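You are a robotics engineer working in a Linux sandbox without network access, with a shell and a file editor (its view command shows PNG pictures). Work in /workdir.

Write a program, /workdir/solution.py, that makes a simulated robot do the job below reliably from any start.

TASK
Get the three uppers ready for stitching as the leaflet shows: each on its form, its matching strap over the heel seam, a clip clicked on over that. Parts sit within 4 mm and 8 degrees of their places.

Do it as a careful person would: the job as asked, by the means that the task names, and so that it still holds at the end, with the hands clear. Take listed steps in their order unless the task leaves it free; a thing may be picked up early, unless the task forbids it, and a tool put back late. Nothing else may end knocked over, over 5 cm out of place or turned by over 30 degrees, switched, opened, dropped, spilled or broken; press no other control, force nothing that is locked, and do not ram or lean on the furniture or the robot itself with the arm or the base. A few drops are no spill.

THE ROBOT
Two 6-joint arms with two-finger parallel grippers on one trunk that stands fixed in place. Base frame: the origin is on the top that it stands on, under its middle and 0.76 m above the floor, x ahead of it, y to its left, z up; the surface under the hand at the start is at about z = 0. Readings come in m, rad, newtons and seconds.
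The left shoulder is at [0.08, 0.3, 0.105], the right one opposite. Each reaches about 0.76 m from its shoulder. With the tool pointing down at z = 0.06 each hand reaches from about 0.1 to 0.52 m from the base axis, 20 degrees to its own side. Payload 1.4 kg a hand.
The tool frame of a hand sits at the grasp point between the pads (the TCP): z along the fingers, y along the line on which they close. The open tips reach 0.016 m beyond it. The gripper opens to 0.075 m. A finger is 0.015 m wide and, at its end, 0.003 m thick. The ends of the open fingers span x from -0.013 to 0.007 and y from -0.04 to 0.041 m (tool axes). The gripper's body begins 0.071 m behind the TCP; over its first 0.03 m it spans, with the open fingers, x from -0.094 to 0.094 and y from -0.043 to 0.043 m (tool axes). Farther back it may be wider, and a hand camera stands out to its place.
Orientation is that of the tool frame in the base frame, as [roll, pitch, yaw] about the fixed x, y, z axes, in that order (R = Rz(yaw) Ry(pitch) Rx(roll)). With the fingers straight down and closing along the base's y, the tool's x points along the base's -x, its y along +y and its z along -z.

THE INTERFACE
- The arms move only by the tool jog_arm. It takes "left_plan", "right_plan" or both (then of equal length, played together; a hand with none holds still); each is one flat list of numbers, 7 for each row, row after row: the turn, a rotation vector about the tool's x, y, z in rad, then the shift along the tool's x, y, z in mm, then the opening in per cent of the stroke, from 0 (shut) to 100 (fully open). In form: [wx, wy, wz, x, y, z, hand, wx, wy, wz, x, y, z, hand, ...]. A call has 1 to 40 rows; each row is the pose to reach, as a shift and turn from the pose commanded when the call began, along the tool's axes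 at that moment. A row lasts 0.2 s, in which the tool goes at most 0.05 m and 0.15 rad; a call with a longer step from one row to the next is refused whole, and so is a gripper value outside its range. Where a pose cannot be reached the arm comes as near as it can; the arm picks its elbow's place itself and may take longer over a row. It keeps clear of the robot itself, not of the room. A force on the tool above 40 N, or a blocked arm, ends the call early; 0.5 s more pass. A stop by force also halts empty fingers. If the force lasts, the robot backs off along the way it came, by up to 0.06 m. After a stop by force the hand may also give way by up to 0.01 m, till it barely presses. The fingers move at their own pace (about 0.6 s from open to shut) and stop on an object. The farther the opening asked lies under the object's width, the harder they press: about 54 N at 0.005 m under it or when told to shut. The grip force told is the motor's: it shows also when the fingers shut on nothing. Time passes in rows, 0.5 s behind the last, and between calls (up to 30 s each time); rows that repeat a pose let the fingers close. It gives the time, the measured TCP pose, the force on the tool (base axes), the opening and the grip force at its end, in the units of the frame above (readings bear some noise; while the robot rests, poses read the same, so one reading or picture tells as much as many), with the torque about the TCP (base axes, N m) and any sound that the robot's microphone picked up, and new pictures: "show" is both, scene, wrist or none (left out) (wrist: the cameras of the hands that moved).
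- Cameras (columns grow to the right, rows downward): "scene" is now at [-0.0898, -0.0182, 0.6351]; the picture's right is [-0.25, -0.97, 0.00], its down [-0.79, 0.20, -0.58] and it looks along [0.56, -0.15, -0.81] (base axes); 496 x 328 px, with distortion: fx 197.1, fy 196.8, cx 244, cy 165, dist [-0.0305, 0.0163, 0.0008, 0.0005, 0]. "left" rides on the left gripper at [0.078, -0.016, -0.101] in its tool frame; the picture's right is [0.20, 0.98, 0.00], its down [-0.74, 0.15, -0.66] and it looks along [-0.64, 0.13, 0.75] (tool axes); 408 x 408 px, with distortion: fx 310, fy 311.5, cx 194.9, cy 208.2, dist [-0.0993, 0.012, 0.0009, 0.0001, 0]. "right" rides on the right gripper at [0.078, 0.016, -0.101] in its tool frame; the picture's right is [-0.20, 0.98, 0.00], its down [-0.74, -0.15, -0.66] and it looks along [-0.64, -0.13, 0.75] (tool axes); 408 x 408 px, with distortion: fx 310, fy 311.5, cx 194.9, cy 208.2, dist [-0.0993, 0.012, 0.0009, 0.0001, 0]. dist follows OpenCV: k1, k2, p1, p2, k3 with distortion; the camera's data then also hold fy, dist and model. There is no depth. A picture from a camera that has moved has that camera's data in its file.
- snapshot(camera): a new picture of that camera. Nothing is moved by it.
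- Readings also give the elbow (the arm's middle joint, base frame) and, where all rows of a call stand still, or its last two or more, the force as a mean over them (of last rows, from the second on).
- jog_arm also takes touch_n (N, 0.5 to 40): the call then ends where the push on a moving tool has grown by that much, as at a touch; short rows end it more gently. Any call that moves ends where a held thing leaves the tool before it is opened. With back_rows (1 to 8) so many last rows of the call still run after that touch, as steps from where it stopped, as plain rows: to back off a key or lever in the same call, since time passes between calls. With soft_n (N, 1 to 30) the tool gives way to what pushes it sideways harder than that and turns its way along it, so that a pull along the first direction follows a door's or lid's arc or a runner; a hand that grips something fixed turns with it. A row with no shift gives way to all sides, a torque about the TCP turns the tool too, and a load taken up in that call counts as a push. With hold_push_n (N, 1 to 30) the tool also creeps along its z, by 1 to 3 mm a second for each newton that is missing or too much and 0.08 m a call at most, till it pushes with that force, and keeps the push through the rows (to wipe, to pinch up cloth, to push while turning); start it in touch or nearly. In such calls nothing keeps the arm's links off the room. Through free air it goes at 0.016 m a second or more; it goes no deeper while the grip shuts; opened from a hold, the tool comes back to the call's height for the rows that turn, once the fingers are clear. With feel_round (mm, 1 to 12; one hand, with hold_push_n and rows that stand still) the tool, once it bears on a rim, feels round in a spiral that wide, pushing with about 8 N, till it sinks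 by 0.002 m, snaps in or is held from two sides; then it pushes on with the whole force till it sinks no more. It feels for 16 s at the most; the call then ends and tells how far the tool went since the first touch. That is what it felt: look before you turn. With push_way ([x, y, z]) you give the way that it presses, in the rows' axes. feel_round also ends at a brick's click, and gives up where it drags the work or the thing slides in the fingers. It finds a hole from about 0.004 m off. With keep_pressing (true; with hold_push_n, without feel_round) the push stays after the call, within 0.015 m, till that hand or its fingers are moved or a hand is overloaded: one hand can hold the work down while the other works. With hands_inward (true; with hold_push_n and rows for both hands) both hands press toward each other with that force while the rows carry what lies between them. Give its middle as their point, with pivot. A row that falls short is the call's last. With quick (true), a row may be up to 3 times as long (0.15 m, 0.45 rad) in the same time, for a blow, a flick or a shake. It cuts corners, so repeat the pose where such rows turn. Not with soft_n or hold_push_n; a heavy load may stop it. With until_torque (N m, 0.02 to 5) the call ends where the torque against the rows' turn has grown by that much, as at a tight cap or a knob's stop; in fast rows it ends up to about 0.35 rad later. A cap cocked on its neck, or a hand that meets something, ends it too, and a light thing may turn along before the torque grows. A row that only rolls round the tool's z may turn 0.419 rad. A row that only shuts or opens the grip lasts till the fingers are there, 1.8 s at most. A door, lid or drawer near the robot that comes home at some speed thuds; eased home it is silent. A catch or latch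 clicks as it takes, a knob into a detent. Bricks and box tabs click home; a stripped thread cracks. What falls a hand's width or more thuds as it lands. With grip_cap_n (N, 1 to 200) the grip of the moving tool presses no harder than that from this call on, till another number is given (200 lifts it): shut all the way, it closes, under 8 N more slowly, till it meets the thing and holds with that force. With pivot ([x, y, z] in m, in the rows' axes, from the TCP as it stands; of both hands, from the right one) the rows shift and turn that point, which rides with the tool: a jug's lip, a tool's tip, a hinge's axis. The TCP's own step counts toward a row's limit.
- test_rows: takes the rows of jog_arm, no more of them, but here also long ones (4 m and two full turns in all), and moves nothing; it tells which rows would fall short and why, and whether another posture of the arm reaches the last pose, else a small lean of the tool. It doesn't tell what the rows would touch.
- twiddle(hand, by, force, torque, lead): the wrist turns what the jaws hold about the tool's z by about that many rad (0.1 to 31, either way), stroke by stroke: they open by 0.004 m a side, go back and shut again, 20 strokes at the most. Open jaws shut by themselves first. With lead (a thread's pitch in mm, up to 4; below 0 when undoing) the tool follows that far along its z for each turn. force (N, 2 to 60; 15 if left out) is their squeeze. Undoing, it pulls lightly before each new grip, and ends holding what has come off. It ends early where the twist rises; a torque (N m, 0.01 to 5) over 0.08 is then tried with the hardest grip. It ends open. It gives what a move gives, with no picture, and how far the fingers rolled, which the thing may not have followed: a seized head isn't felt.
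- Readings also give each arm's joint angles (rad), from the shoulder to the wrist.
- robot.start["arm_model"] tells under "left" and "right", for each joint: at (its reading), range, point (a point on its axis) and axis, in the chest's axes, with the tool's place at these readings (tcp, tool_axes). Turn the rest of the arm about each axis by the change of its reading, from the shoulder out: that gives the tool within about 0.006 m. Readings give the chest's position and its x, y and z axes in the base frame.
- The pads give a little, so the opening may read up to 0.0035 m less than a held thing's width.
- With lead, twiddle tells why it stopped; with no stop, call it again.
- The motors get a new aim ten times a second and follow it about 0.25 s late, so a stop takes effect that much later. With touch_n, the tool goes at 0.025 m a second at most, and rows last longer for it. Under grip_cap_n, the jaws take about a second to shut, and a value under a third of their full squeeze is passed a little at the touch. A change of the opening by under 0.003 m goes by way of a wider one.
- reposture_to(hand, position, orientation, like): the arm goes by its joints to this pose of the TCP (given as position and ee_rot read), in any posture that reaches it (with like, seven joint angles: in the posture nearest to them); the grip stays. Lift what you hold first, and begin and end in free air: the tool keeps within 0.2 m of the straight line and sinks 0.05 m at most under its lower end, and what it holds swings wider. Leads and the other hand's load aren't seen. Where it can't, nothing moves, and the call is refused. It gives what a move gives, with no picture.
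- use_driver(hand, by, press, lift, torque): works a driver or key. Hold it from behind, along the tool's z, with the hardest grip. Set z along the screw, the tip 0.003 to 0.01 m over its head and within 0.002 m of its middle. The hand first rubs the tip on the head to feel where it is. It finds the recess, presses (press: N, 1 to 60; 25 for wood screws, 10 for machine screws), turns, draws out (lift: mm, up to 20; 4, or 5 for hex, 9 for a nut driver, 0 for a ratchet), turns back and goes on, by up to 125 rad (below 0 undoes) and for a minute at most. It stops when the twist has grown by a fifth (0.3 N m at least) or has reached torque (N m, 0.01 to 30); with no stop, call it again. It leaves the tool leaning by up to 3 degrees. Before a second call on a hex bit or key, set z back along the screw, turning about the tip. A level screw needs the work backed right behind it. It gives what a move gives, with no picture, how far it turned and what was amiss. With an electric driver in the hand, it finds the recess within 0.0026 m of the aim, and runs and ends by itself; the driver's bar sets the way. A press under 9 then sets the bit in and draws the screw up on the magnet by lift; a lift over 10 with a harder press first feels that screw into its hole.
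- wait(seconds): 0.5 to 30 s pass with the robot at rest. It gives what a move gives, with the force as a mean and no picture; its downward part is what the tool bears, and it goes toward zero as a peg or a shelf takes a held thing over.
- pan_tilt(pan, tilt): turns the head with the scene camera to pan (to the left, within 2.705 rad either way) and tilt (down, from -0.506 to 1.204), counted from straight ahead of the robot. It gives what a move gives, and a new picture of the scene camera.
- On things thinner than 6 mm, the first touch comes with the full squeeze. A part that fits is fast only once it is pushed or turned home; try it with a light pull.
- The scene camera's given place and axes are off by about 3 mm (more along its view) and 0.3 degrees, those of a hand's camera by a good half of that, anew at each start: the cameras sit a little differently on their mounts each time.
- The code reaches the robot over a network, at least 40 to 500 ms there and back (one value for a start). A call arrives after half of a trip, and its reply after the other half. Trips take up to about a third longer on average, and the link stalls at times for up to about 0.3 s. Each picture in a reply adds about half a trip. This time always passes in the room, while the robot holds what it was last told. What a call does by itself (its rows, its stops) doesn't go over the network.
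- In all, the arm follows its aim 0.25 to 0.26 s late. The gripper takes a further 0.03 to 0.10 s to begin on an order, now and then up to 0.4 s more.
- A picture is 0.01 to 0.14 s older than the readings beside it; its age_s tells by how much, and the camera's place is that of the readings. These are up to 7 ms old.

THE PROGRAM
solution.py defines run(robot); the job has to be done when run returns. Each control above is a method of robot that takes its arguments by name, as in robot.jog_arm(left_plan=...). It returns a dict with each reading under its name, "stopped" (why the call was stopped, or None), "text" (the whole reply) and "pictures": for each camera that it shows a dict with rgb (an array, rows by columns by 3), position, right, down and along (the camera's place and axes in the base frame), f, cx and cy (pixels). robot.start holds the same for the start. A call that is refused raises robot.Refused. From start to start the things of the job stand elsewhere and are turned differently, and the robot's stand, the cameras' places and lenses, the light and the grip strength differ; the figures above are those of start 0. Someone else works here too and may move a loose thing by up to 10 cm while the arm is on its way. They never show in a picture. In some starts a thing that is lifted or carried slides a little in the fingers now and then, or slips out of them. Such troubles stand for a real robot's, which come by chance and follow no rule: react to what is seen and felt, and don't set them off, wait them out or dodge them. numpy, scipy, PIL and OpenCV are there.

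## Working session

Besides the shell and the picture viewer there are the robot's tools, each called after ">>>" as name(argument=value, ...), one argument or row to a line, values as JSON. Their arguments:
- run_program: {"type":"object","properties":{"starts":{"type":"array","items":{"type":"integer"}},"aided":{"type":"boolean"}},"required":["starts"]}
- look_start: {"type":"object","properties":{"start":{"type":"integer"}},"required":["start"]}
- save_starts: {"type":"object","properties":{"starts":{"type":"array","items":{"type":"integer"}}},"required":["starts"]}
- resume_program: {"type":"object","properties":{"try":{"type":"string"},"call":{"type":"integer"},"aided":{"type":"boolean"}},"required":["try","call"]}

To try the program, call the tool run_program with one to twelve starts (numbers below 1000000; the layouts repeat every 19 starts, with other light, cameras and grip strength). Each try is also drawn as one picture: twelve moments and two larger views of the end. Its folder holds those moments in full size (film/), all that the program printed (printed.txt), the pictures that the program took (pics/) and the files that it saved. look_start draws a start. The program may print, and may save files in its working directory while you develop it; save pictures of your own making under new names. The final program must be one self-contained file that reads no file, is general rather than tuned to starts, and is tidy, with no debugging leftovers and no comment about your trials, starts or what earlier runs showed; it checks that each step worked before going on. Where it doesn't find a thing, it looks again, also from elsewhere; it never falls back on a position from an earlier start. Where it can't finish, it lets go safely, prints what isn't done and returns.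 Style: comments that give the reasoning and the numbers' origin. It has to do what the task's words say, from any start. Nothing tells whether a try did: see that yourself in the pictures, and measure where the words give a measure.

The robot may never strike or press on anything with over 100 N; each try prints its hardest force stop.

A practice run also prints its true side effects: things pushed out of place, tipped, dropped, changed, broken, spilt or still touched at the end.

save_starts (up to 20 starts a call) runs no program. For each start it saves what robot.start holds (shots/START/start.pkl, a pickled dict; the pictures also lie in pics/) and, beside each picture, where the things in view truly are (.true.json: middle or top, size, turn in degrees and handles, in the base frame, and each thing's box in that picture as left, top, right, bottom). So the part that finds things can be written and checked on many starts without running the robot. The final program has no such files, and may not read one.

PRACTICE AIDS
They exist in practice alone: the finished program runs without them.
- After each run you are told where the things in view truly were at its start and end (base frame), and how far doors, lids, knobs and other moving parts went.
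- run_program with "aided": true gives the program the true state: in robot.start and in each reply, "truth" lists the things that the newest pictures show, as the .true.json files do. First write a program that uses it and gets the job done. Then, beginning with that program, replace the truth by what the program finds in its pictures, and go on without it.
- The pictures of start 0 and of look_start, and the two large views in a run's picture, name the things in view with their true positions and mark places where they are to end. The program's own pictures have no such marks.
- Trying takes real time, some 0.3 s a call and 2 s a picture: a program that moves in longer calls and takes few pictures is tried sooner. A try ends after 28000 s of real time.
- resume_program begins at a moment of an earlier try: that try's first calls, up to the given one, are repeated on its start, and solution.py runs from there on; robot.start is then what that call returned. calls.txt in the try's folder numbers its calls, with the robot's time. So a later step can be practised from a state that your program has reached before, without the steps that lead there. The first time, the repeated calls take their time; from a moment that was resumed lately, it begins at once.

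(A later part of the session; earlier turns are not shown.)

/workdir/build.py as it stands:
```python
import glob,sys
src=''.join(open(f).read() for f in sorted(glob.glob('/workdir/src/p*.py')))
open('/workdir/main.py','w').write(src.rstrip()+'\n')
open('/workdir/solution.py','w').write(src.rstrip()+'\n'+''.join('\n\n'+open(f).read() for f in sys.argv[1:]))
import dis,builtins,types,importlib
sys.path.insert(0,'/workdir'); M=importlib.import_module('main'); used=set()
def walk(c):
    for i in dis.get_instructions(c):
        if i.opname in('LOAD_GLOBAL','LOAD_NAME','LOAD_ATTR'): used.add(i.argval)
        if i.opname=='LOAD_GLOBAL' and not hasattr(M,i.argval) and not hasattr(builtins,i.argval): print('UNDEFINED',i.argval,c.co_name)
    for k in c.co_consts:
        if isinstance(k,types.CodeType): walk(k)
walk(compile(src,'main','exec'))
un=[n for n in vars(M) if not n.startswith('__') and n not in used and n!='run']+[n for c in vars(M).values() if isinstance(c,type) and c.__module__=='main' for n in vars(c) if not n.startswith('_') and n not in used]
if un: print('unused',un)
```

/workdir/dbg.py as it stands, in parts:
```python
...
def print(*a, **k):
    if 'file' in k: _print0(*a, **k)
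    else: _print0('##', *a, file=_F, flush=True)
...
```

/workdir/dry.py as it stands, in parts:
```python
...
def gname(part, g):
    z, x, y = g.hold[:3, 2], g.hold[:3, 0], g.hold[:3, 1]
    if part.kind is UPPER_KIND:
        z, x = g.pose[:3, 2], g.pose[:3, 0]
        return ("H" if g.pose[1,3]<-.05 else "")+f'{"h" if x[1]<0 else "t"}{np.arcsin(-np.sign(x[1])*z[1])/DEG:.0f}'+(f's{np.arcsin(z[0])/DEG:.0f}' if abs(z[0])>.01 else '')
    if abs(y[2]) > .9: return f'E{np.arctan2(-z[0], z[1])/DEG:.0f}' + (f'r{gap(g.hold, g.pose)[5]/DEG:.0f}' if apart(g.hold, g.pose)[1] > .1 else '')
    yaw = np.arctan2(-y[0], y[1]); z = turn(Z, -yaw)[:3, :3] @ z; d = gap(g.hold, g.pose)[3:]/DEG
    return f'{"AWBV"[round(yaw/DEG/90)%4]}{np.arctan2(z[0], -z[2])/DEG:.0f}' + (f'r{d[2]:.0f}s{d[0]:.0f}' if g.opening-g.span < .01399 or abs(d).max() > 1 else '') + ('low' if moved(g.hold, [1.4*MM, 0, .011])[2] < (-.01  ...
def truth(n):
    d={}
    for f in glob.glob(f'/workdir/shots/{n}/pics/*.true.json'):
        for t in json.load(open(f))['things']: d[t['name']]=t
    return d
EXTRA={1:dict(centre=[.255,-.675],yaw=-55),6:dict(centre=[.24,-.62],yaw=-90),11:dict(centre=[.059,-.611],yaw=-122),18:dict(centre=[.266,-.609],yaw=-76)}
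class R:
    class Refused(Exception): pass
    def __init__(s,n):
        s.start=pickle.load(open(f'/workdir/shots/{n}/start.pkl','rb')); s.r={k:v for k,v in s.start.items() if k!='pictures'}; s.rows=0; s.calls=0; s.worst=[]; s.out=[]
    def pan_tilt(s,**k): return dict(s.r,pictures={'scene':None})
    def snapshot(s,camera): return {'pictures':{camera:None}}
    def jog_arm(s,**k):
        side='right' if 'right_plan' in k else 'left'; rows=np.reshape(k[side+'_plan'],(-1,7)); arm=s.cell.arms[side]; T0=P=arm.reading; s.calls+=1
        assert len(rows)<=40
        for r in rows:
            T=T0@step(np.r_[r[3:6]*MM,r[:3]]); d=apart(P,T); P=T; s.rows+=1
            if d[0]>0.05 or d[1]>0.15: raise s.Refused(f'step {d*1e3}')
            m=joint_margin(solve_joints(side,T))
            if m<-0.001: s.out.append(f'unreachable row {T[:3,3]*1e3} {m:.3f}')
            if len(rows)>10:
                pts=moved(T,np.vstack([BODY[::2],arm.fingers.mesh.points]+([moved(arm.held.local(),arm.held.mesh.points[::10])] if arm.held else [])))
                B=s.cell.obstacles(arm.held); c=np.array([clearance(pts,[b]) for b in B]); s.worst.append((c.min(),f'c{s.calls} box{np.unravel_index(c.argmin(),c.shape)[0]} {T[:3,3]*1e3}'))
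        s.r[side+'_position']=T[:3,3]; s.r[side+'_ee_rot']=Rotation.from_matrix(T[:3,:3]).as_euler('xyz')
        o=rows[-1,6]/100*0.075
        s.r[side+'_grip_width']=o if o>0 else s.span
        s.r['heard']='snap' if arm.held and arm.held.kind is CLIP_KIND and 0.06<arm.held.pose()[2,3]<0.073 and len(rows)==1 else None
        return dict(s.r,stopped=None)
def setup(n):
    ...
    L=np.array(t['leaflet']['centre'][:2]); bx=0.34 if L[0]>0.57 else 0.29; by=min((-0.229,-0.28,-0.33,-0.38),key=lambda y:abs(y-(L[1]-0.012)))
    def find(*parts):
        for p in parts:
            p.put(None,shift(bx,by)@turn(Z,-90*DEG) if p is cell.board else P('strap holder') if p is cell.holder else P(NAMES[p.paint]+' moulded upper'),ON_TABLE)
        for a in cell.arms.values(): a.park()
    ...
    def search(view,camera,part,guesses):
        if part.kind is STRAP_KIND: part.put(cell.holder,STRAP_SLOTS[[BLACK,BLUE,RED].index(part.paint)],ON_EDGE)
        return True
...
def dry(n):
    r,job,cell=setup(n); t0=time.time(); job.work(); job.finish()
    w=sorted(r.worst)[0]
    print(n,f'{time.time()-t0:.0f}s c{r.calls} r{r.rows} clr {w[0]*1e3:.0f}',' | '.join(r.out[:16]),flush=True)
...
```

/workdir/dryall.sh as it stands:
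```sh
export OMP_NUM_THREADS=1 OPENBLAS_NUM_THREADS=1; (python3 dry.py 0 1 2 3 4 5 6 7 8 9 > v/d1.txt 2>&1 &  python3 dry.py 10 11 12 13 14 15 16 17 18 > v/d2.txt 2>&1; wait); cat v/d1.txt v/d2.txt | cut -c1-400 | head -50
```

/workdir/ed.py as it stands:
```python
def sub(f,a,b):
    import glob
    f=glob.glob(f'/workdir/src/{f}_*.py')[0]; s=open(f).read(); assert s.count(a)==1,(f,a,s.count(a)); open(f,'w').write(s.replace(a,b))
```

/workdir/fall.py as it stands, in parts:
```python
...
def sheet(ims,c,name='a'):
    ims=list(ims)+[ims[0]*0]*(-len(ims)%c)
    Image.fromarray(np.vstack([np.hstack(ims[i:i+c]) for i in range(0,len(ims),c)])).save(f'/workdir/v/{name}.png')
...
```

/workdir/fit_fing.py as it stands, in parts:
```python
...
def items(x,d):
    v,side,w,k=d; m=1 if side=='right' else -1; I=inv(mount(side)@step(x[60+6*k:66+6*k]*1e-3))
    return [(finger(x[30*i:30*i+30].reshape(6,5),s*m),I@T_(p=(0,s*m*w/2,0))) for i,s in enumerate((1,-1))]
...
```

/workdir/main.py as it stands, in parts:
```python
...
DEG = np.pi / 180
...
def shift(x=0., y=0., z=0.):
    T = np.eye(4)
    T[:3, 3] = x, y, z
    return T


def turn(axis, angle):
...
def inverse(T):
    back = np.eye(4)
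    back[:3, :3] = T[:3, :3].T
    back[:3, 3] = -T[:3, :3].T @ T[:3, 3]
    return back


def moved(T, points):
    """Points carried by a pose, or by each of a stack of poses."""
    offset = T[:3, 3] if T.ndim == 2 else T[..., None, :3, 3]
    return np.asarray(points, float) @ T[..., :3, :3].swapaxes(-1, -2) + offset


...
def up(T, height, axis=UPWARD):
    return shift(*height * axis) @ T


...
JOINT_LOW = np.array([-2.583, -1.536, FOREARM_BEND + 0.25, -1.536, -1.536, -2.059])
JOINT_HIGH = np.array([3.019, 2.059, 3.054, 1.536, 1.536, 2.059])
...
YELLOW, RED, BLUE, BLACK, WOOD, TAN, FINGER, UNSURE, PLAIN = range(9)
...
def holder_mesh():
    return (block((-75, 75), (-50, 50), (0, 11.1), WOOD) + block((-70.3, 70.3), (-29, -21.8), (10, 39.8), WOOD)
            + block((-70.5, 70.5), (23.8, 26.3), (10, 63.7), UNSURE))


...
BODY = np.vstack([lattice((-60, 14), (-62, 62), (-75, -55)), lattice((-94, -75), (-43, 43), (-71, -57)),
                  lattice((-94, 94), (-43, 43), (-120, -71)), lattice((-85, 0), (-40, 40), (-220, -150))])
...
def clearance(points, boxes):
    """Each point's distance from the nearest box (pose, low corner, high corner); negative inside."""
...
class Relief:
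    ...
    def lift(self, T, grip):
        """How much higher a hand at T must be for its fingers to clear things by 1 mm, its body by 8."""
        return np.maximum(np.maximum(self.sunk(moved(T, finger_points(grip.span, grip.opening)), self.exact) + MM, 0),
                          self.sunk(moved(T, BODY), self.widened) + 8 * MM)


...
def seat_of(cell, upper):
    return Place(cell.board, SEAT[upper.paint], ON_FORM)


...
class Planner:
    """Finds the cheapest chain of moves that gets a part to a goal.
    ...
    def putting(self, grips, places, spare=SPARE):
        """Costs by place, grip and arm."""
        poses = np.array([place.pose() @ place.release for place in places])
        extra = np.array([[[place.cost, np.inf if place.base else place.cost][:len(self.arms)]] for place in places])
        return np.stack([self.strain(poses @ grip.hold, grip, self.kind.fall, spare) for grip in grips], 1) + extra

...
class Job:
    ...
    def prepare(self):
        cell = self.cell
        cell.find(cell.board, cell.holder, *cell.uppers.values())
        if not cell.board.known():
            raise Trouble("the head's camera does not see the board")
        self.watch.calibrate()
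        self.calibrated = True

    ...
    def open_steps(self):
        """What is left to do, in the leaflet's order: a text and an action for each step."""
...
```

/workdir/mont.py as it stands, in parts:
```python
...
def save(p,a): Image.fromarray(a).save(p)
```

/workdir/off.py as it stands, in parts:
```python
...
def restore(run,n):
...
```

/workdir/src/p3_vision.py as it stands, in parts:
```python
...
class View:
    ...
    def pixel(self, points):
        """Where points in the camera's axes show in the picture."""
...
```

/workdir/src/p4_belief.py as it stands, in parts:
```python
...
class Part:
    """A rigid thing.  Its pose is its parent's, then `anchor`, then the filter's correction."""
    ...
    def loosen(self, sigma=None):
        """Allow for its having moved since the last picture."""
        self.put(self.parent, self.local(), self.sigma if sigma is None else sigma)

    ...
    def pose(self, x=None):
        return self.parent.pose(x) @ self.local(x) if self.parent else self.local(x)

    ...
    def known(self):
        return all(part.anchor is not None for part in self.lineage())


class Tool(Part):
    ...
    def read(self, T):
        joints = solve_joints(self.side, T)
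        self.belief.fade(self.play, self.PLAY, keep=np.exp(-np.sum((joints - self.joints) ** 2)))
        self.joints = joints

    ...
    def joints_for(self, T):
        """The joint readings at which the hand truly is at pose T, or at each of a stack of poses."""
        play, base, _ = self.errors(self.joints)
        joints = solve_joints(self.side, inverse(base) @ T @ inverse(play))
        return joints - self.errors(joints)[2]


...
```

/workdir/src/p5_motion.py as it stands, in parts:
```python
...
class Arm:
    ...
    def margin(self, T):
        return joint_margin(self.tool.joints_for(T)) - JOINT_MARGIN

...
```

```bash
cd /workdir && cat > e1.py <<'E'
from ed import sub
sub('p8', "outward from where the part was; each time from a new side.", "outward from where the part was, from a new side.")
sub('p9', """        unseen = [strap for strap in self.cell.straps.values() if not strap.known()]
        left = [text for text, _ in self.open_steps()] or [f"the {strap.name} under its clip" for strap in unseen]
""", """        left = [text for text, _ in self.open_steps()]
        left = left or [f"the {strap.name} is not seen under its clip"
                        for strap in self.cell.straps.values() if not strap.known()]
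""")
E
python3 e1.py; python3 build.py dbg.py; timeout 570 bash dryall.sh | cut -c1-230
```

```text
unused ['poses', 'shifts']
0 21s c251 r1098 clr 5 blaU h8 | bluU h16s-8^1 | redU h8 | redS A10>black | redS B10 | blaS A10 | bluS A15v1 | cliC A10 | cliC A10 | cliC A10
1 19s c218 r993 clr 9 blaU h8 | bluU h8 | redU h8s-15^5 | redS A10 | blaS A10 | bluS A15v1 | cliC A10 | cliC A10 | cliC A10
2 17s c214 r916 clr 11 blaU h8 | bluU h-8 | redU h8 | redS A15 | blaS A10 | bluS A15v1 | cliC A10 | cliC A10 | cliC A10
3 25s c251 r1141 clr 12 blaU h8 | bluU h8 | redU h8 | redS A5>black | redS B0^1 | blaS A5 | bluS A5v2 | cliC A0 | cliC A-5 | cliC W-5
4 18s c213 r915 clr 8 blaU h8 | bluU h16 | redU h8 | redS A-5v2 | blaS A10 | bluS A15v1 | cliC A10 | cliC A10 | cliC A10
5 23s c244 r1117 clr 10 blaU h8 | bluU h22 | redU h8 | redS A0>holde/25 | redS B10 | blaS A10 | bluS A15v1 | cliC A10 | cliC A10 | cliC A10
6 21s c250 r1064 clr 10 blaU h8 | bluU h-8 | redU h8s-8 | redS A10>black | redS B10 | blaS A10 | bluS A15v1 | cliC A10 | cliC A10 | cliC A10
7 19s c216 r974 clr -6 blaU h-8 | bluU h8 | redU h8 | redS A-5v2 | blaS A10 | bluS A15v1 | cliC A10 | cliC A10 | cliC A10
8 22s c249 r1104 clr 13 blaU h8^7 | bluU h8 | redU h8 | redS A10>black | redS B10 | blaS A10 | bluS A15v1 | cliC A10 | cliC A10 | cliC A10
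9 21s c250 r1060 clr 4 blaU h8 | bluU h22 | redU h-8s-8 | redS A10>black | redS B10 | blaS A10 | bluS A15v1 | cliC A10 | cliC A10 | cliC A10
10 19s c212 r914 clr 7 blaU h8 | bluU h22s-7^1v8 | redU h8 | redS A-10v3 | blaS A10 | bluS A15v1 | cliC A10 | cliC A10 | cliC A10
11 28s c237 r1100 clr 14 blaU h8 | bluU t8>[300.  90.] | bluU h8 | redU h8 | redS A0v1 | blaS A0v1 | bluS A0v3 | cliC A0 | cliC W-5 | cliC A10
12 19s c68 r397 clr 14 blaU h8 | bluUL h8>[290. 131.] | bluU h8 | Trouble: no grip gets the red upper from where it is to its place. | Trouble: no grip gets the red upper from where it is to its place. | Trouble: no grip gets the 
13 21s c251 r1082 clr 9 blaU h8 | bluU h16 | redU h0 | redS A10>black | redS B10 | blaS A10 | bluS A15v1 | cliC A0 | cliC A10 | cliC A10
14 20s c214 r1066 clr 15 blaU h-8 | bluU h-8 | redU h8 | redS B-10v3 | blaS B0v1 | bluS A0v3 | cliC B5 | cliC W-5 | cliC A10
15 22s c251 r1058 clr 7 blaU h8 | bluU h22s-14^5 | redU h8 | redS A10>black | redS B10 | blaS A0v1 | bluS A15v1 | cliC A-5 | cliC A10 | cliC A10
16 19s c215 r1056 clr 7 blaU h8 | bluU h0s-15^4 | redU h-8 | redS B-5v2 | blaS A10 | bluS A15v1 | cliC A10 | cliC A10 | cliC A10
17 26s c252 r1160 clr 5 blaU h8 | bluU h16s-14^5 | redU h8 | redS A5>black | redS B0^1 | blaS B-10v3 | bluS A5v2 | cliC A-5 | cliC A-5 | cliC W-5
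18 18s c215 r925 clr 14 blaU h8 | bluU h8 | redU h16 | redS A5 | blaS A10 | bluS A15v1 | cliC A10 | cliC A10 | cliC A10
```

```bash
cd /workdir && python3 -c "
from dry import *
t=truth(12); print({k:(v['centre'],v['yaw']) for k,v in t.items() if 'upper' in k or 'holder' in k or 'leaf' in k})"; grep "^## take red upper" runs/02[34]_start50/trace.txt runs/02*_start69/trace.txt | cut -c1-150
```

```text
{'red moulded upper': ([0.532, -0.549, 0.027], -171.0), 'black moulded upper': ([0.334, 0.008, 0.028], -87.0), 'blue moulded upper': ([0.332, 0.213, 0.029], -138.0), 'leaflet': ([0.595, -0.179, 0.135], -87.0), 'strap holder': ([0.145, -0.528, 0.032], -95.0)}
runs/024_start50/trace.txt:## take red upper right h0s-15 from None [ 527.1 -548.     0.    -0.     0.  -171.9]
runs/027_start69/trace.txt:## take red upper right h-8s-22 from None [ 535.3 -552.1    0.     0.    -0.  -171.9]
```

```bash
cd /workdir && cat > t.py <<'E'
from dry import *
r,job,cell=setup(12); job.prepare(); part=cell.uppers[RED]
print('board',cell.board.pose()[:3,3]*1e3,'part',part.pose()[:3,3]*1e3)
pl=Planner(cell,part); arm=pl.arms[0]; G=pl.kind.grips
Ts=np.array([part.pose()@g.pose for g in G])
ok=(Ts[:,2,2]<-.3)&(abs(Ts[:,2,1])<.42); m=np.minimum(arm.margin(Ts),arm.margin(up(Ts,.018)))
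room=clearance(moved(Ts,BODY),pl.fixtures).min(1); lift=np.array([pl.relief.lift(T,g) for T,g in zip(Ts,G)])
P=pl.putting(G,[seat_of(cell,part)])[0,:,0]
for k in np.argsort(-m)[:24]: print(gname(part,G[k]),G[k].span,ok[k],'m %.3f room %.0f lift %.0f put %.2f'%(m[k],room[k]*1e3,lift[k]*1e3,P[k]), np.round(arm.tool.joints_for(Ts[k])*100))
print(JOINT_LOW*100,JOINT_HIGH*100)
E
python3 t.py; grep -B3 -A22 "^## take red upper" runs/027_start69/trace.txt | cut -c1-140 | head -40; grep "^arm" runs/02[3-9]*/trace.txt | cut -d: -f2 | head -30
```

```text
board [ 340. -229.    0.] part [ 532. -549.    0.]
Hh22s-20 0.054 True m 0.979 room -21 lift 4 put 0.02 [-39.  52. 163.  47.  14. 106.]
h22s-20 0.054 True m 0.957 room -23 lift 9 put 0.29 [-47.  61. 151.  50.  10.  99.]
Hh32s-19 0.054 True m 0.944 room -27 lift 14 put 0.14 [-33.  47. 174.  34.  32. 109.]
Hh32s-13 0.054 True m 0.928 room -34 lift 9 put 0.13 [-31.  54. 159.  52.  38. 108.]
h16s-21 0.054 True m 0.855 room -16 lift 9 put 0.25 [-50.  66. 141.  60.  -0.  97.]
Hh22s-14 0.054 True m 0.788 room -23 lift 0 put 0.00 [-37.  60. 146.  66.  20. 105.]
Hh8s-22 0.054 True m 0.767 room -6 lift 4 put 0.00 [-47.  64. 142.  69. -11.  99.]
h22s-14 0.054 True m 0.767 room -29 lift 5 put 0.01 [-45.  69. 134.  69.  17.  98.]
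Hh32s-7 0.054 True m 0.737 room -35 lift 3 put 0.12 [-29.  63. 142.  72.  44. 108.]
Hh22s-16 0.002 True m 0.716 room -45 lift 0 put 0.00 [-39.  70. 128.  72.  18. 104.]
h8s-22 0.054 True m 0.701 room -10 lift 9 put 0.26 [-54.  75. 126.  75. -13.  93.]
h16s-14 0.054 True m 0.658 room -24 lift 5 put 0.00 [-48.  75. 123.  79.   7.  96.]
Hh22s-7 0.054 True m 0.590 room -27 lift 0 put 0.00 [-35.  70. 127.  86.  27. 105.]
Hh22s-6 0.002 True m 0.586 room -5 lift 0 put 0.00 [-41.  65. 131.  86.  26.  99.]
Hh8s-15 0.054 True m 0.569 room -14 lift 0 put 0.00 [-45.  73. 124.  88.  -3.  99.]
h22s-7 0.054 True m 0.563 room -34 lift 1 put 0.00 [-42.  79. 114.  89.  25.  98.]
h0s-22 0.054 True m 0.506 room -5 lift 8 put 0.29 [-58.  86. 107.  92. -25.  87.]
Hh32 0.054 True m 0.506 room -38 lift 0 put 0.12 [-27.  75. 119.  94.  50. 108.]
h8s-15 0.054 True m 0.481 room -19 lift 5 put 0.00 [-52.  84. 105.  95.  -5.  92.]
Hh8s-17 0.002 True m 0.426 room -34 lift 0 put 0.00 [-46.  85. 101.  97.  -5.  98.]
h16s-8 0.054 True m 0.426 room -30 lift 1 put 0.00 [-45.  86. 100. 100.  15.  96.]
Hh8s-8 0.054 True m 0.353 room -23 lift 0 put 0.00 [-42.  84. 102. 109.   4. 100.]
Hh22 0.054 True m 0.339 room -35 lift 0 put 0.00 [-32.  84. 101. 111.  34. 106.]
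Hh8s-7 0.002 True m 0.331 room -1 lift 0 put 0.00 [-48.  81. 104. 111.   4.  93.]
[-258. -154.   49. -154. -154. -206.] [302. 206. 305. 154. 154. 206.]
c127 t294 r n18 [ 226.9 -327.7  122.4] F [0.  0.7 0.4] w74.7
  fit34 c128 blue upper:296/297 board:66/66 fingers:109/110 cam [-0.4  0.   0.1  0.1 -0.  -0.2]
## inspect blue upper [-0.5  0.1  0.   0.   0.  -0. ]
## take red upper right h-8s-22 from None [ 535.3 -552.1    0.     0.    -0.  -171.9]
c129 t306 r n19 [ 526.9 -519.2   98.3] F [ 0.3 -1.3  0.7] w74.7
  fit35 c130 red upper:312/330 board:0/0 fingers:153/153 cam [-1.3 -0.9  3.9  0.  -0.5 -0.2]
c131 t310 r n3 [ 531.3 -516.5   74.5] F [-1.   1.  -0.4] w74.7
  fit36 c132 red upper:313/336 board:0/0 fingers:154/154 cam [-0.1 -0.4  0.1 -0.2 -0.  -0.1]
c133 t314 r n1 [ 531.  -515.7   61.8] F [ 1.6 -3.1  0.9] w74.7
c134 t315 r n1 [ 532.4 -515.3   50.4] F [ 1.4 -1.   0.2] w74.7
c135 t316 r n1 [ 530.6 -515.4   40.1] F [ 0.4 -0.6  0.8] w74.7
c136 t317 r n1 [ 530.2 -514.3   30.9] F [-2.2  0.6  1.7] w74.7
  fit37 c137 red upper:326/356 board:0/0 fingers:161/179 cam [ 0.1  0.2  0.1  0.1 -0.   0. ]
c138 t320 r n1 [ 530.8 -515.3   31.3] F [0.5 0.1 0.4] w74.7
c139 t322 r n3 [ 532.1 -514.1   41. ] F [-0.6 -0.2  3.5] w53.4
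c140 t323 r n3 [ 531.4 -513.2   42.2] F [-1.6  0.4 -0.8] w53.4
  fit38 c141 red upper:296/300 board:0/0 cam [-0.  0. -0.  0.  0. -0.]
## hold red upper [ -2.2   2.9 -12.1   0.9  -1.2   0.6]
## put red upper on board [ 346.5 -117.4   12.1   -0.     0.   -90. ] tilt 0
c142 t332 r n28 [ 307.4 -121.4   81.1] F [ 0.6 -0.2 -0.6] w52.9
  fit39 c143 red upper:279/293 board:2/2 cam [ 0. -0. -0. -0. -0. -0.]
## hold red upper [ -3.    2.6 -12.9   0.7  -0.2   0.9]
c144 t335 r n2 [ 309.5 -120.    66. ] F [0.5 0.  0.4] w52.9
  fit40 c145 red upper:272/296 board:0/0 cam [ 0. -0.  0. -0. -0. -0.]
## hold red upper [ -3.4   2.6 -13.    0.7   0.2   0.9]
c146 t338 r n1 [ 309.3 -120.    62.8] F [1.9 0.5 0.5] w53.0
arm [-0.6  0.8 -0.2  1.1 -1.3  3.9 -0.4  0.1 -0.3]
arm [-0.4  0.5 -0.5  1.6 -0.4 -0.3 -0.1  0.1 -0.2]
arm [-1.3  0.7  0.4  2.1 -0.7  1.7  0.1  0.1 -0.4]
arm [-1.   0.7 -0.7  1.3 -1.7 -3.6  0.7  0.1  0. ]
arm [ 0.   0.6 -0.2  0.3  1.4 -3.2  0.2 -0.1 -0.2]
arm [-0.1  0.9 -0.2  2.3  1.8 -0.6  0.   0.1 -0. ]
arm [-0.4  1.5  0.4  1.9  0.9  3.7 -0.6 -0.1 -0.3]
arm [-0.3  0.4  0.6  1.4 -0.6 -1.  -0.3 -0.  -0. ]
arm [-0.6  0.5  0.9  1.3 -0.9 -4.1 -1.2 -0.2 -0.2]
arm [ 0.2  1.3  0.2  0.9  2.2  0.7 -0.1 -0.1 -0. ]
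arm [-1.2  0.6  1.1  1.9 -0.8  3.3 -0.7  0.2  0. ]
arm [ 0.8  0.9 -3.3 -0.4  2.  -0.5  2.3  0.4  0.5]
arm [ 1.2  0.9 -0.3 -2.4  1.3 -0.7 -0.4  0.  -0. ]
arm [-0.6  1.1  1.5  1.   1.1  0.8 -1.  -0.  -0.1]
arm [ 0.2  0.4 -1.  -1.8 -1.1  1.9  0.5  0.2  0.1]
arm [-0.2  1.   0.   1.1  0.3 -3.1 -0.5  0.1 -0.2]
arm [ 0.6  0.8 -0.3 -1.4 -0.4 -3.8 -0.2 -0.1 -0.3]
arm [-0.4  1.4  0.9 -0.5 -1.  -1.7 -0.8  0.3 -0.1]
arm [-1.   1.3  0.5  1.7 -2.8 -2.3 -0.3 -0.1 -0.2]
arm [ 0.9  1.  -1.3 -0.7  2.1 -0.3  0.6 -0.  -0. ]
arm [-0.1  1.  -0.1  1.2  0.3 -3.2 -0.4 -0.1 -0.2]
arm [-0.9  0.9  0.2  1.3 -1.4  3.8 -1.2  0.9  0.3]
arm [-0.8  0.7 -0.1  1.5 -1.6 -3.3 -0.1  0.5  0.3]
arm [-1.   0.6  0.1  1.4 -1.8 -3.5 -0.1  0.4  0.3]
arm [-0.1  0.5 -0.2  0.8  1.3 -3.3 -0.3  0.5  0.8]
arm [ 0.9  1.  -0.7 -2.7  1.3 -0.7  0.2 -0.1  0. ]
arm [-0.1  1.2  0.1  1.2  1.1  0.9  0.1  0.1  0.2]
arm [-0.5  0.9  0.1  2.2  1.7 -0.7 -0.2  0.8  0.3]
arm [-0.5  1.4 -1.4  2.2  1.1  3.8  1.   0.5  0.4]
arm [-0.7  0.4  1.1  1.2 -0.6 -1.1 -0.6 -0.1 -0.2]
```

```bash
cd /workdir && cat > t.py <<'E'
from dry import *
for n in range(19):
    t=truth(n); l=t['leaflet']; L=np.array(l['centre'][:2]); bx=0.34 if L[0]>0.57 else 0.29; by=min((-0.229,-0.28,-0.33,-0.38),key=lambda y:abs(y-(L[1]-0.012)))
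    print(n,l['centre'],l['size'],l['yaw'],l.get('tilt'),'rel',(L-[bx,by])*1e3,by, 'red',t.get('red moulded upper',{}).get('centre'))
E
python3 t.py; python3 - <<'E'
from PIL import Image
import numpy as np,glob
ims=[np.array(Image.open(glob.glob(f'/workdir/shots/{n}/pics/*scene.png')[0]).convert('RGB'))[0:200,100:420] for n in (12,10,0,3,15,18)]
Image.fromarray(np.vstack([np.hstack(ims[:3]),np.hstack(ims[3:])])).resize((1600,666),Image.LANCZOS).save('/workdir/v/a.png')
E
```

```text
0 [0.598, -0.216, 0.135] [0.42, 0.183, 0.27] -88.0 0 rel [258.  13.] -0.229 red [0.389, -0.581, 0.027]
1 [0.593, -0.297, 0.135] [0.42, 0.183, 0.27] -89.0 0 rel [253.  33.] -0.33 red [0.467, -0.684, 0.027]
2 [0.594, -0.36, 0.135] [0.42, 0.183, 0.27] -88.0 0 rel [254.  20.] -0.38 red [0.405, -0.665, 0.027]
3 [0.549, -0.221, 0.135] [0.42, 0.183, 0.27] -92.0 0 rel [259.   8.] -0.229 red [0.319, -0.593, 0.027]
4 [0.604, -0.246, 0.135] [0.42, 0.183, 0.27] -90.0 0 rel [264.  34.] -0.28 red [0.402, -0.553, 0.027]
5 [0.595, -0.201, 0.135] [0.42, 0.183, 0.27] -89.0 0 rel [255.  28.] -0.229 red [0.403, -0.593, 0.027]
6 [0.606, -0.266, 0.135] [0.42, 0.183, 0.27] -90.0 0 rel [266.  14.] -0.28 red [0.477, -0.633, 0.027]
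7 [0.598, -0.267, 0.135] [0.42, 0.183, 0.27] -87.0 0 rel [258.  13.] -0.28 red [0.406, -0.543, 0.027]
8 [0.598, -0.236, 0.135] [0.42, 0.183, 0.27] -91.0 0 rel [258.  -7.] -0.229 red [0.422, -0.599, 0.027]
9 [0.598, -0.194, 0.135] [0.42, 0.183, 0.27] -88.0 0 rel [258.  35.] -0.229 red [0.484, -0.551, 0.027]
10 [0.592, -0.256, 0.135] [0.42, 0.183, 0.27] -89.0 0 rel [252.  24.] -0.28 red [0.337, -0.593, 0.027]
11 [0.546, -0.319, 0.135] [0.42, 0.183, 0.27] -93.0 0 rel [256.  11.] -0.33 red [0.248, -0.675, 0.027]
12 [0.595, -0.179, 0.135] [0.42, 0.183, 0.27] -87.0 0 rel [255.  50.] -0.229 red [0.532, -0.549, 0.027]
13 [0.595, -0.235, 0.135] [0.42, 0.183, 0.27] -89.0 0 rel [255.  -6.] -0.229 red [0.445, -0.597, 0.027]
14 [0.551, -0.243, 0.135] [0.42, 0.183, 0.27] -92.0 0 rel [261.  37.] -0.28 red None
15 [0.592, -0.234, 0.135] [0.42, 0.183, 0.27] -90.0 0 rel [252.  -5.] -0.229 red [0.348, -0.568, 0.027]
16 [0.606, -0.203, 0.135] [0.42, 0.183, 0.27] -90.0 0 rel [266.  26.] -0.229 red [0.437, -0.55, 0.027]
17 [0.549, -0.226, 0.135] [0.42, 0.183, 0.27] -90.0 0 rel [259.   3.] -0.229 red [0.427, -0.583, 0.027]
18 [0.592, -0.312, 0.135] [0.42, 0.183, 0.27] -91.0 0 rel [252.  18.] -0.33 red [0.431, -0.67, 0.027]
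```

View /workdir/v/a.png

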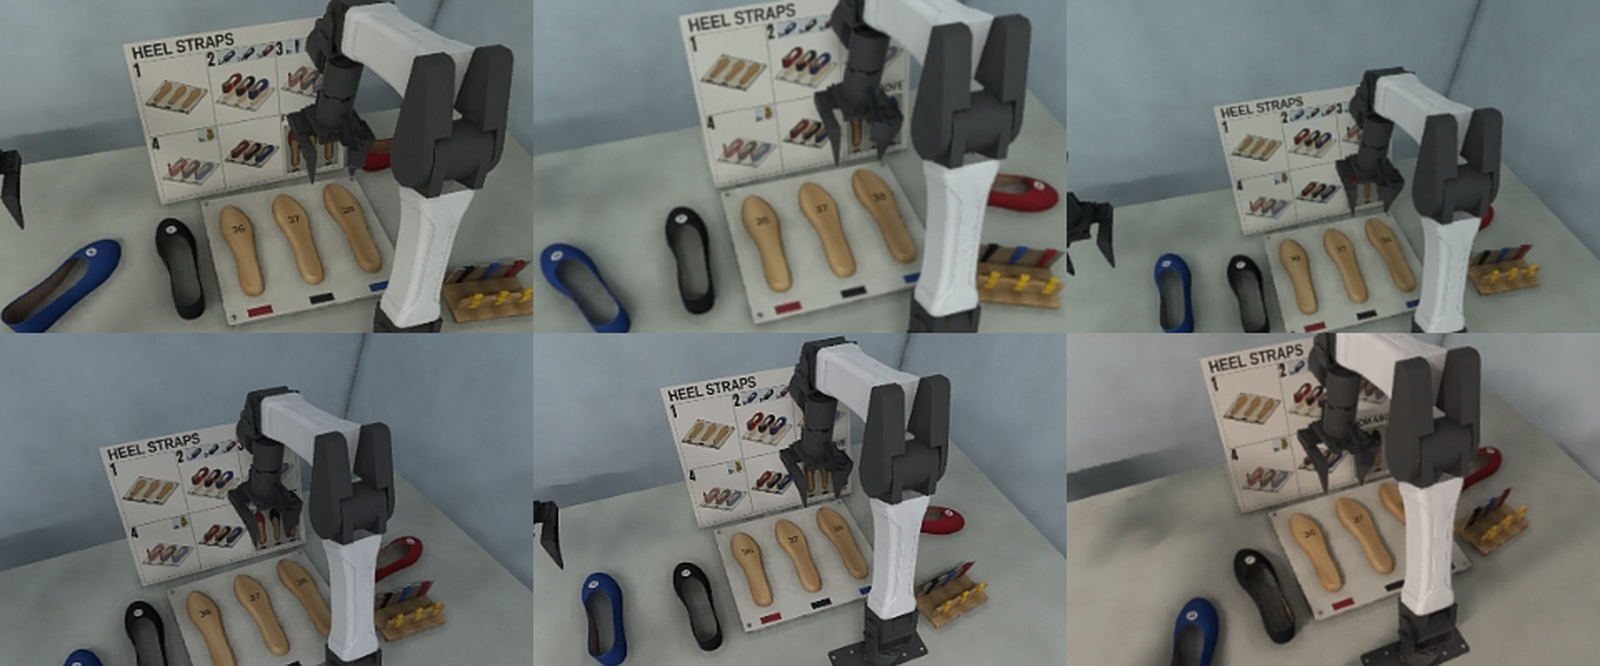

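```bash
cd /workdir && cat > t6.py <<'E'
from fall import *
import glob,re,json
from dry import truth
def edge(cell,view):
    xs=np.arange(-0.34,-0.1,0.002); 
    T=inverse(cell.head.pose())@cell.board.pose()@shift(0,0.165)@turn(X,-15*DEG)
    pts=moved(T,np.array([[(x,0,z) for x in xs] for z in np.arange(0.03,0.26,0.01)]))
    rgb=cv2.remap(view.rgb,view.pixel(pts).astype(np.float32),None,cv2.INTER_LINEAR,borderMode=cv2.BORDER_REPLICATE)
    light=np.log(rgb[...,0]+1)
    rise=np.median(cv2.filter2D(light,-1,np.r_[-np.ones(6),0,np.ones(6)][None]/6),0)
    k=rise.argmax(); sec=np.max(np.where(abs(xs-xs[k])>.02,rise,-1))
    return xs[k],rise[k],sec,rgb
ims=[]
for run in sorted(glob.glob('/workdir/runs/02[3479]_start*')):
    run=run.split('/')[-1]; n=int(run.split('start')[1])
    try: cell,view,cam,_=restore(run,2)
    except Exception as e: continue
    _c=None
    import off; off._c.clear()
    if not cell.board.known(): print(run,'no board'); continue
    x,r,sec,rgb=edge(cell,view); l=truth(n%19)['leaflet']
    Tl=shift(*l['centre'][:2])@turn(Z,l['yaw']*DEG); by=min((-0.229,-0.28,-0.33,-0.38),key=lambda y:abs(y-cell.board.pose()[1,3]))
    right=moved(Tl,[0.21,-0.09,0])[1]
    print(run,n%19,'rise %.2f second %.2f  right edge rel board: est %.0f true %.0f  err %.0f'%(r,sec,(x+.42)*1e3,(by-.002-right)*1e3,(x+.42-(by-.002-right))*1e3))
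    im=cv2.resize(rgb.astype(np.uint8),None,fx=2,fy=4); im[:,int((x+.34)/.002*2)+1]=(255,0,0); ims.append(im[::-1])
sheet(ims,6)
E
python3 t6.py
```

```text
023_start38 0 rise 0.31 second 0.02  right edge rel board: est 196 true 198  err -2
023_start39 1 rise 0.36 second 0.01  right edge rel board: est 172 true 177  err -5
023_start40 2 rise 0.32 second 0.01  right edge rel board: est 232 true 241  err -9
023_start41 3 rise 0.30 second 0.01  right edge rel board: est 200 true 197  err 3
023_start42 4 rise 0.33 second 0.01  right edge rel board: est 224 true 225  err -1
023_start43 5 rise 0.37 second 0.02  right edge rel board: est 180 true 182  err -2
023_start44 6 rise 0.35 second 0.01  right edge rel board: est 192 true 194  err -2
023_start45 7 rise 0.32 second 0.02  right edge rel board: est 244 true 250  err -6
023_start46 8 rise 0.36 second 0.04  right edge rel board: est 162 true 162  err -0
023_start47 9 rise 0.36 second 0.02  right edge rel board: est 174 true 176  err -2
024_start48 10 rise 0.32 second 0.02  right edge rel board: est 232 true 237  err -5
024_start49 11 rise 0.31 second 0.01  right edge rel board: est 190 true 192  err -2
024_start50 12 rise 0.31 second 0.04  right edge rel board: est 160 true 162  err -2
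024_start51 13 rise 0.34 second 0.02  right edge rel board: est 212 true 216  err -4
024_start52 14 rise 0.29 second 0.04  right edge rel board: est 168 true 168  err 0
024_start53 15 rise 0.34 second 0.01  right edge rel board: est 214 true 213  err 1
024_start54 16 rise 0.38 second 0.01  right edge rel board: est 184 true 182  err 2
024_start55 17 rise 0.34 second 0.02  right edge rel board: est 204 true 205  err -1
024_start56 18 rise 0.32 second 0.02  right edge rel board: est 184 true 188  err -4
027_start60 3 rise 0.32 second 0.01  right edge rel board: est 202 true 197  err 5
027_start61 4 rise 0.32 second 0.02  right edge rel board: est 224 true 225  err -1
027_start69 12 rise 0.35 second 0.04  right edge rel board: est 158 true 162  err -4
027_start70 13 rise 0.33 second 0.03  right edge rel board: est 212 true 216  err -4
029_start66 9 rise 0.42 second 0.02  right edge rel board: est 176 true 176  err -0
029_start67 10 rise 0.30 second 0.02  right edge rel board: est 232 true 237  err -5
029_start72 15 rise 0.35 second 0.01  right edge rel board: est 214 true 213  err 1
029_start73 16 rise 0.41 second 0.01  right edge rel board: est 184 true 182  err 2
029_start74 17 rise 0.35 second 0.02  right edge rel board: est 204 true 205  err -1
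029_start75 18 rise 0.36 second 0.02  right edge rel board: est 186 true 188  err -2
```

View /workdir/v/a.png

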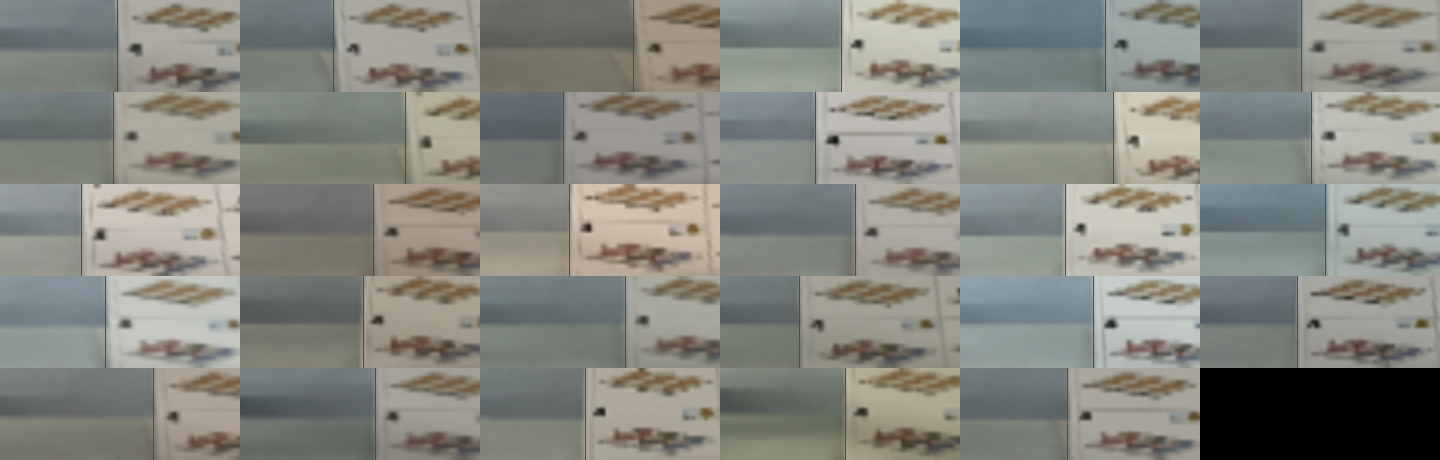

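```bash
cd /workdir && cat > e1.py <<'E'
from ed import sub
sub('p6', """        if self.board.known():  # the leaflet, 0.42 m wide, stands behind the board a little to the left and leans away
            boxes.append((self.board.pose() @ shift(0, 0.155) @ turn(X, -15 * DEG),
                          np.array([-0.265, 0, -0.05]), np.array([0.222, 0.2, 0.3])))
""", """        if self.board.known():
            left, right = self.leaflet
            boxes.append((self.board.pose() @ LEAFLET, np.array([left, -0.01, -0.05]), np.array([right, 0.19, 0.3])))
""")
sub('p6', """(0.054, 0.05, 0.085, 0.122)]
""", """(0.054, 0.05, 0.085, 0.122)]
# The leaflet stands behind the board and leans away from it.
LEAFLET, LEAFLET_WIDTH = shift(0, 0.165) @ turn(X, -15 * DEG), 0.42
""")
sub('p6', """        self.holder = Part(belief, "holder", holder_mesh(), WOOD)
""", """        self.leaflet = -0.28, 0.28  # what is kept free for it along the board, until its edge is seen
        self.holder = Part(belief, "holder", holder_mesh(), WOOD)
""")
sub('p6', """    def overview(self, picture):""", """    def spot_leaflet(self, view):
        \"\"\"Find the leaflet's left edge, to within 10 mm: the paper is a third brighter than table and wall.\"\"\"
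        xs, T = np.arange(-0.34, -0.1, 0.002), inverse(self.head.pose()) @ self.board.pose() @ LEAFLET
        pixels = view.pixel(moved(T, [[(x, 0, z) for x in xs] for z in np.arange(0.03, 0.26, 0.01)]))
        red = cv2.remap(view.rgb, np.float32(pixels), None, cv2.INTER_LINEAR, borderMode=cv2.BORDER_REPLICATE)[..., 0]
        rise = np.median(cv2.filter2D(np.log(red + 1), -1, np.sign(np.arange(-6, 7))[None] / 6), 0)
        if rise.max() > 0.15:
            self.leaflet = xs[rise.argmax()] + np.array([-0.01, LEAFLET_WIDTH + 0.01])

    def overview(self, picture):""")
sub('p6', """                    part.loosen()  # this camera's place is itself some millimetres off
""", """                    part.loosen()  # this camera's place is itself some millimetres off
                    if part is self.board:
                        self.spot_leaflet(view)
""")
E
python3 e1.py; python3 build.py dbg.py; python3 - <<'E'
import re,glob
B={}
for f in sorted(glob.glob('/workdir/runs/02[34]_start*/trace.txt')):
    n=int(f.split('start')[1].split('/')[0])%19
    m=re.search(r'END board \[\s*(\S+)\s+(\S+)',open(f).read()); B[n]=(round(float(m[1])/50+.2)*.05-.01, min((-0.229,-0.28,-0.33,-0.38),key=lambda y:abs(y-float(m[2])/1e3)))
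B={k:(round(a,2),b) for k,(a,b) in sorted(B.items())}; print(B)
s=open('/workdir/dry.py').read()
s=s.replace("    def find(*parts):","    bx,by=BOARDS[n]; by-=.002; cell.leaflet=by-L[1]+np.array([-.22,.22])\n    def find(*parts):").replace("class R:",f"BOARDS={B}\nclass R:")
open('/workdir/dry.py','w').write(s)
E
cat > t.py <<'E'
from fall import *
for run in ('024_start50','023_start45'):
    cell,view,cam,_=restore(run,2); cell.spot_leaflet(view); print(cell.leaflet*1e3)
E
python3 t.py; timeout 500 bash dryall.sh | cut -c1-200
```

```text
unused ['poses', 'shifts']
{0: (0.34, -0.229), 1: (0.34, -0.33), 2: (0.34, -0.33), 3: (0.29, -0.229), 4: (0.34, -0.229), 5: (0.34, -0.229), 6: (0.34, -0.28), 7: (0.34, -0.229), 8: (0.34, -0.28), 9: (0.34, -0.229), 10: (0.34, -0.229), 11: (0.29, -0.33), 12: (0.34, -0.229), 13: (0.34, -0.229), 14: (0.29, -0.28), 15: (0.34, -0.229), 16: (0.34, -0.229), 17: (0.29, -0.229), 18: (0.34, -0.33)}
[-270.  170.]
[-186.  254.]
0 22s c251 r1096 clr 5 blaU h8 | bluU h16s-8^1 | redU h8 | redS A10>black | redS B10 | blaS A10 | bluS A15v1 | cliC A10 | cliC A10 | cliC A10
1 20s c218 r989 clr 8 blaU h8 | bluU h8 | redU h16s-8^1 | redS A10 | blaS A10 | bluS A15v1 | cliC A10 | cliC A10 | cliC A10
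2 25s c251 r1067 clr 11 blaU h8 | bluU h-8 | redU h8 | redS A15>black | redS B10 | blaS A10 | bluS A15v1 | cliC A10 | cliC A10 | cliC A10
3 30s c251 r1139 clr 12 blaU h8 | bluU h8 | redU h8 | redS A5>black | redS B0^1 | blaS A5 | bluS A5v2 | cliC A0 | cliC A-5 | cliC W-5
4 27s c249 r1060 clr 10 blaU h8 | bluU h16 | redU h8 | redS A10>black | redS B10 | blaS A10 | bluS A15v1 | cliC A10 | cliC A10 | cliC A10
5 28s c244 r1115 clr 10 blaU h8 | bluU h22 | redU h8 | redS A0>holde/25 | redS B10 | blaS A10 | bluS A15v1 | cliC A10 | cliC A10 | cliC A10
6 25s c250 r1059 clr 10 blaU h8 | bluU h-8 | redU h8s-8 | redS A10>black | redS B10 | blaS A10 | bluS A15v1 | cliC A10 | cliC A10 | cliC A10
7 27s c254 r1135 clr 13 blaU h-8^6 | bluU h8 | redU h8 | redS A10>black | redS B10 | blaS A10 | bluS A15v1 | cliC A10 | cliC A10 | cliC A10
8 26s c249 r1046 clr 13 blaU h8 | bluU h8 | redU h8 | redS A10>black | redS B10 | blaS A10 | bluS A15v1 | cliC A10 | cliC A10 | cliC A10
9 23s c250 r1062 clr 10 blaU h8 | bluU h22 | redU h-8s-8 | redS A10>black | redS B10 | blaS A10 | bluS A15v1 | cliC A10 | cliC A10 | cliC A10
10 22s c251 r1072 clr 7 blaU h8 | bluU h22s-7^1 | redU h8 | redS A10>black | redS B10 | blaS A10 | bluS A15v1 | cliC A10 | cliC A10 | cliC A10
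11 30s c236 r1097 clr 14 blaU h8 | bluU t8>[300.  88.] | bluU h8 | redU h8 | redS A0v1 | blaS A0v1 | bluS A0v3 | cliC A0 | cliC W-5 | cliC A10
12 38s c274 r1196 clr 10 blaU h8 | bluUL h8>[350. 129.] | bluU h8 | redU h0s-15^4 | redS A10>black | redS B10 | blaS A10 | bluS A15v1 | cliC A0 | cliC A10 | cliC A10
13 25s c251 r1081 clr 9 blaU h8 | bluU h16 | redU h0 | redS A10>black | redS B10 | blaS A10 | bluS A15v1 | cliC A0 | cliC A10 | cliC A10
14 23s c214 r1067 clr 14 blaU h-8 | bluU h-8 | redU h8 | redS B-10v3 | blaS B0v1 | bluS A0v3 | cliC B5 | cliC W-5 | cliC A10
15 27s c251 r1059 clr 7 blaU h8 | bluU h22s-14^5 | redU h8 | redS A10>black | redS B10 | blaS A0v1 | bluS A15v1 | cliC A-5 | cliC A10 | cliC A10
16 24s c215 r1056 clr 7 blaU h8 | bluU h0s-15^4 | redU h-8 | redS B-5v2 | blaS A10 | bluS A15v1 | cliC A10 | cliC A10 | cliC A10
17 31s c252 r1158 clr 5 blaU h8 | bluU h16s-14^5 | redU h8 | redS A5>black | redS B0^1 | blaS B-10v3 | bluS A5v2 | cliC A-5 | cliC A-5 | cliC W-5
18 19s c215 r922 clr 14 blaU h8 | bluU h8 | redU h16 | redS A5 | blaS A10 | bluS A15v1 | cliC A10 | cliC A10 | cliC A10
```

```bash
cd /workdir && cp -r src bak/src031
```

```text
(no output)
```

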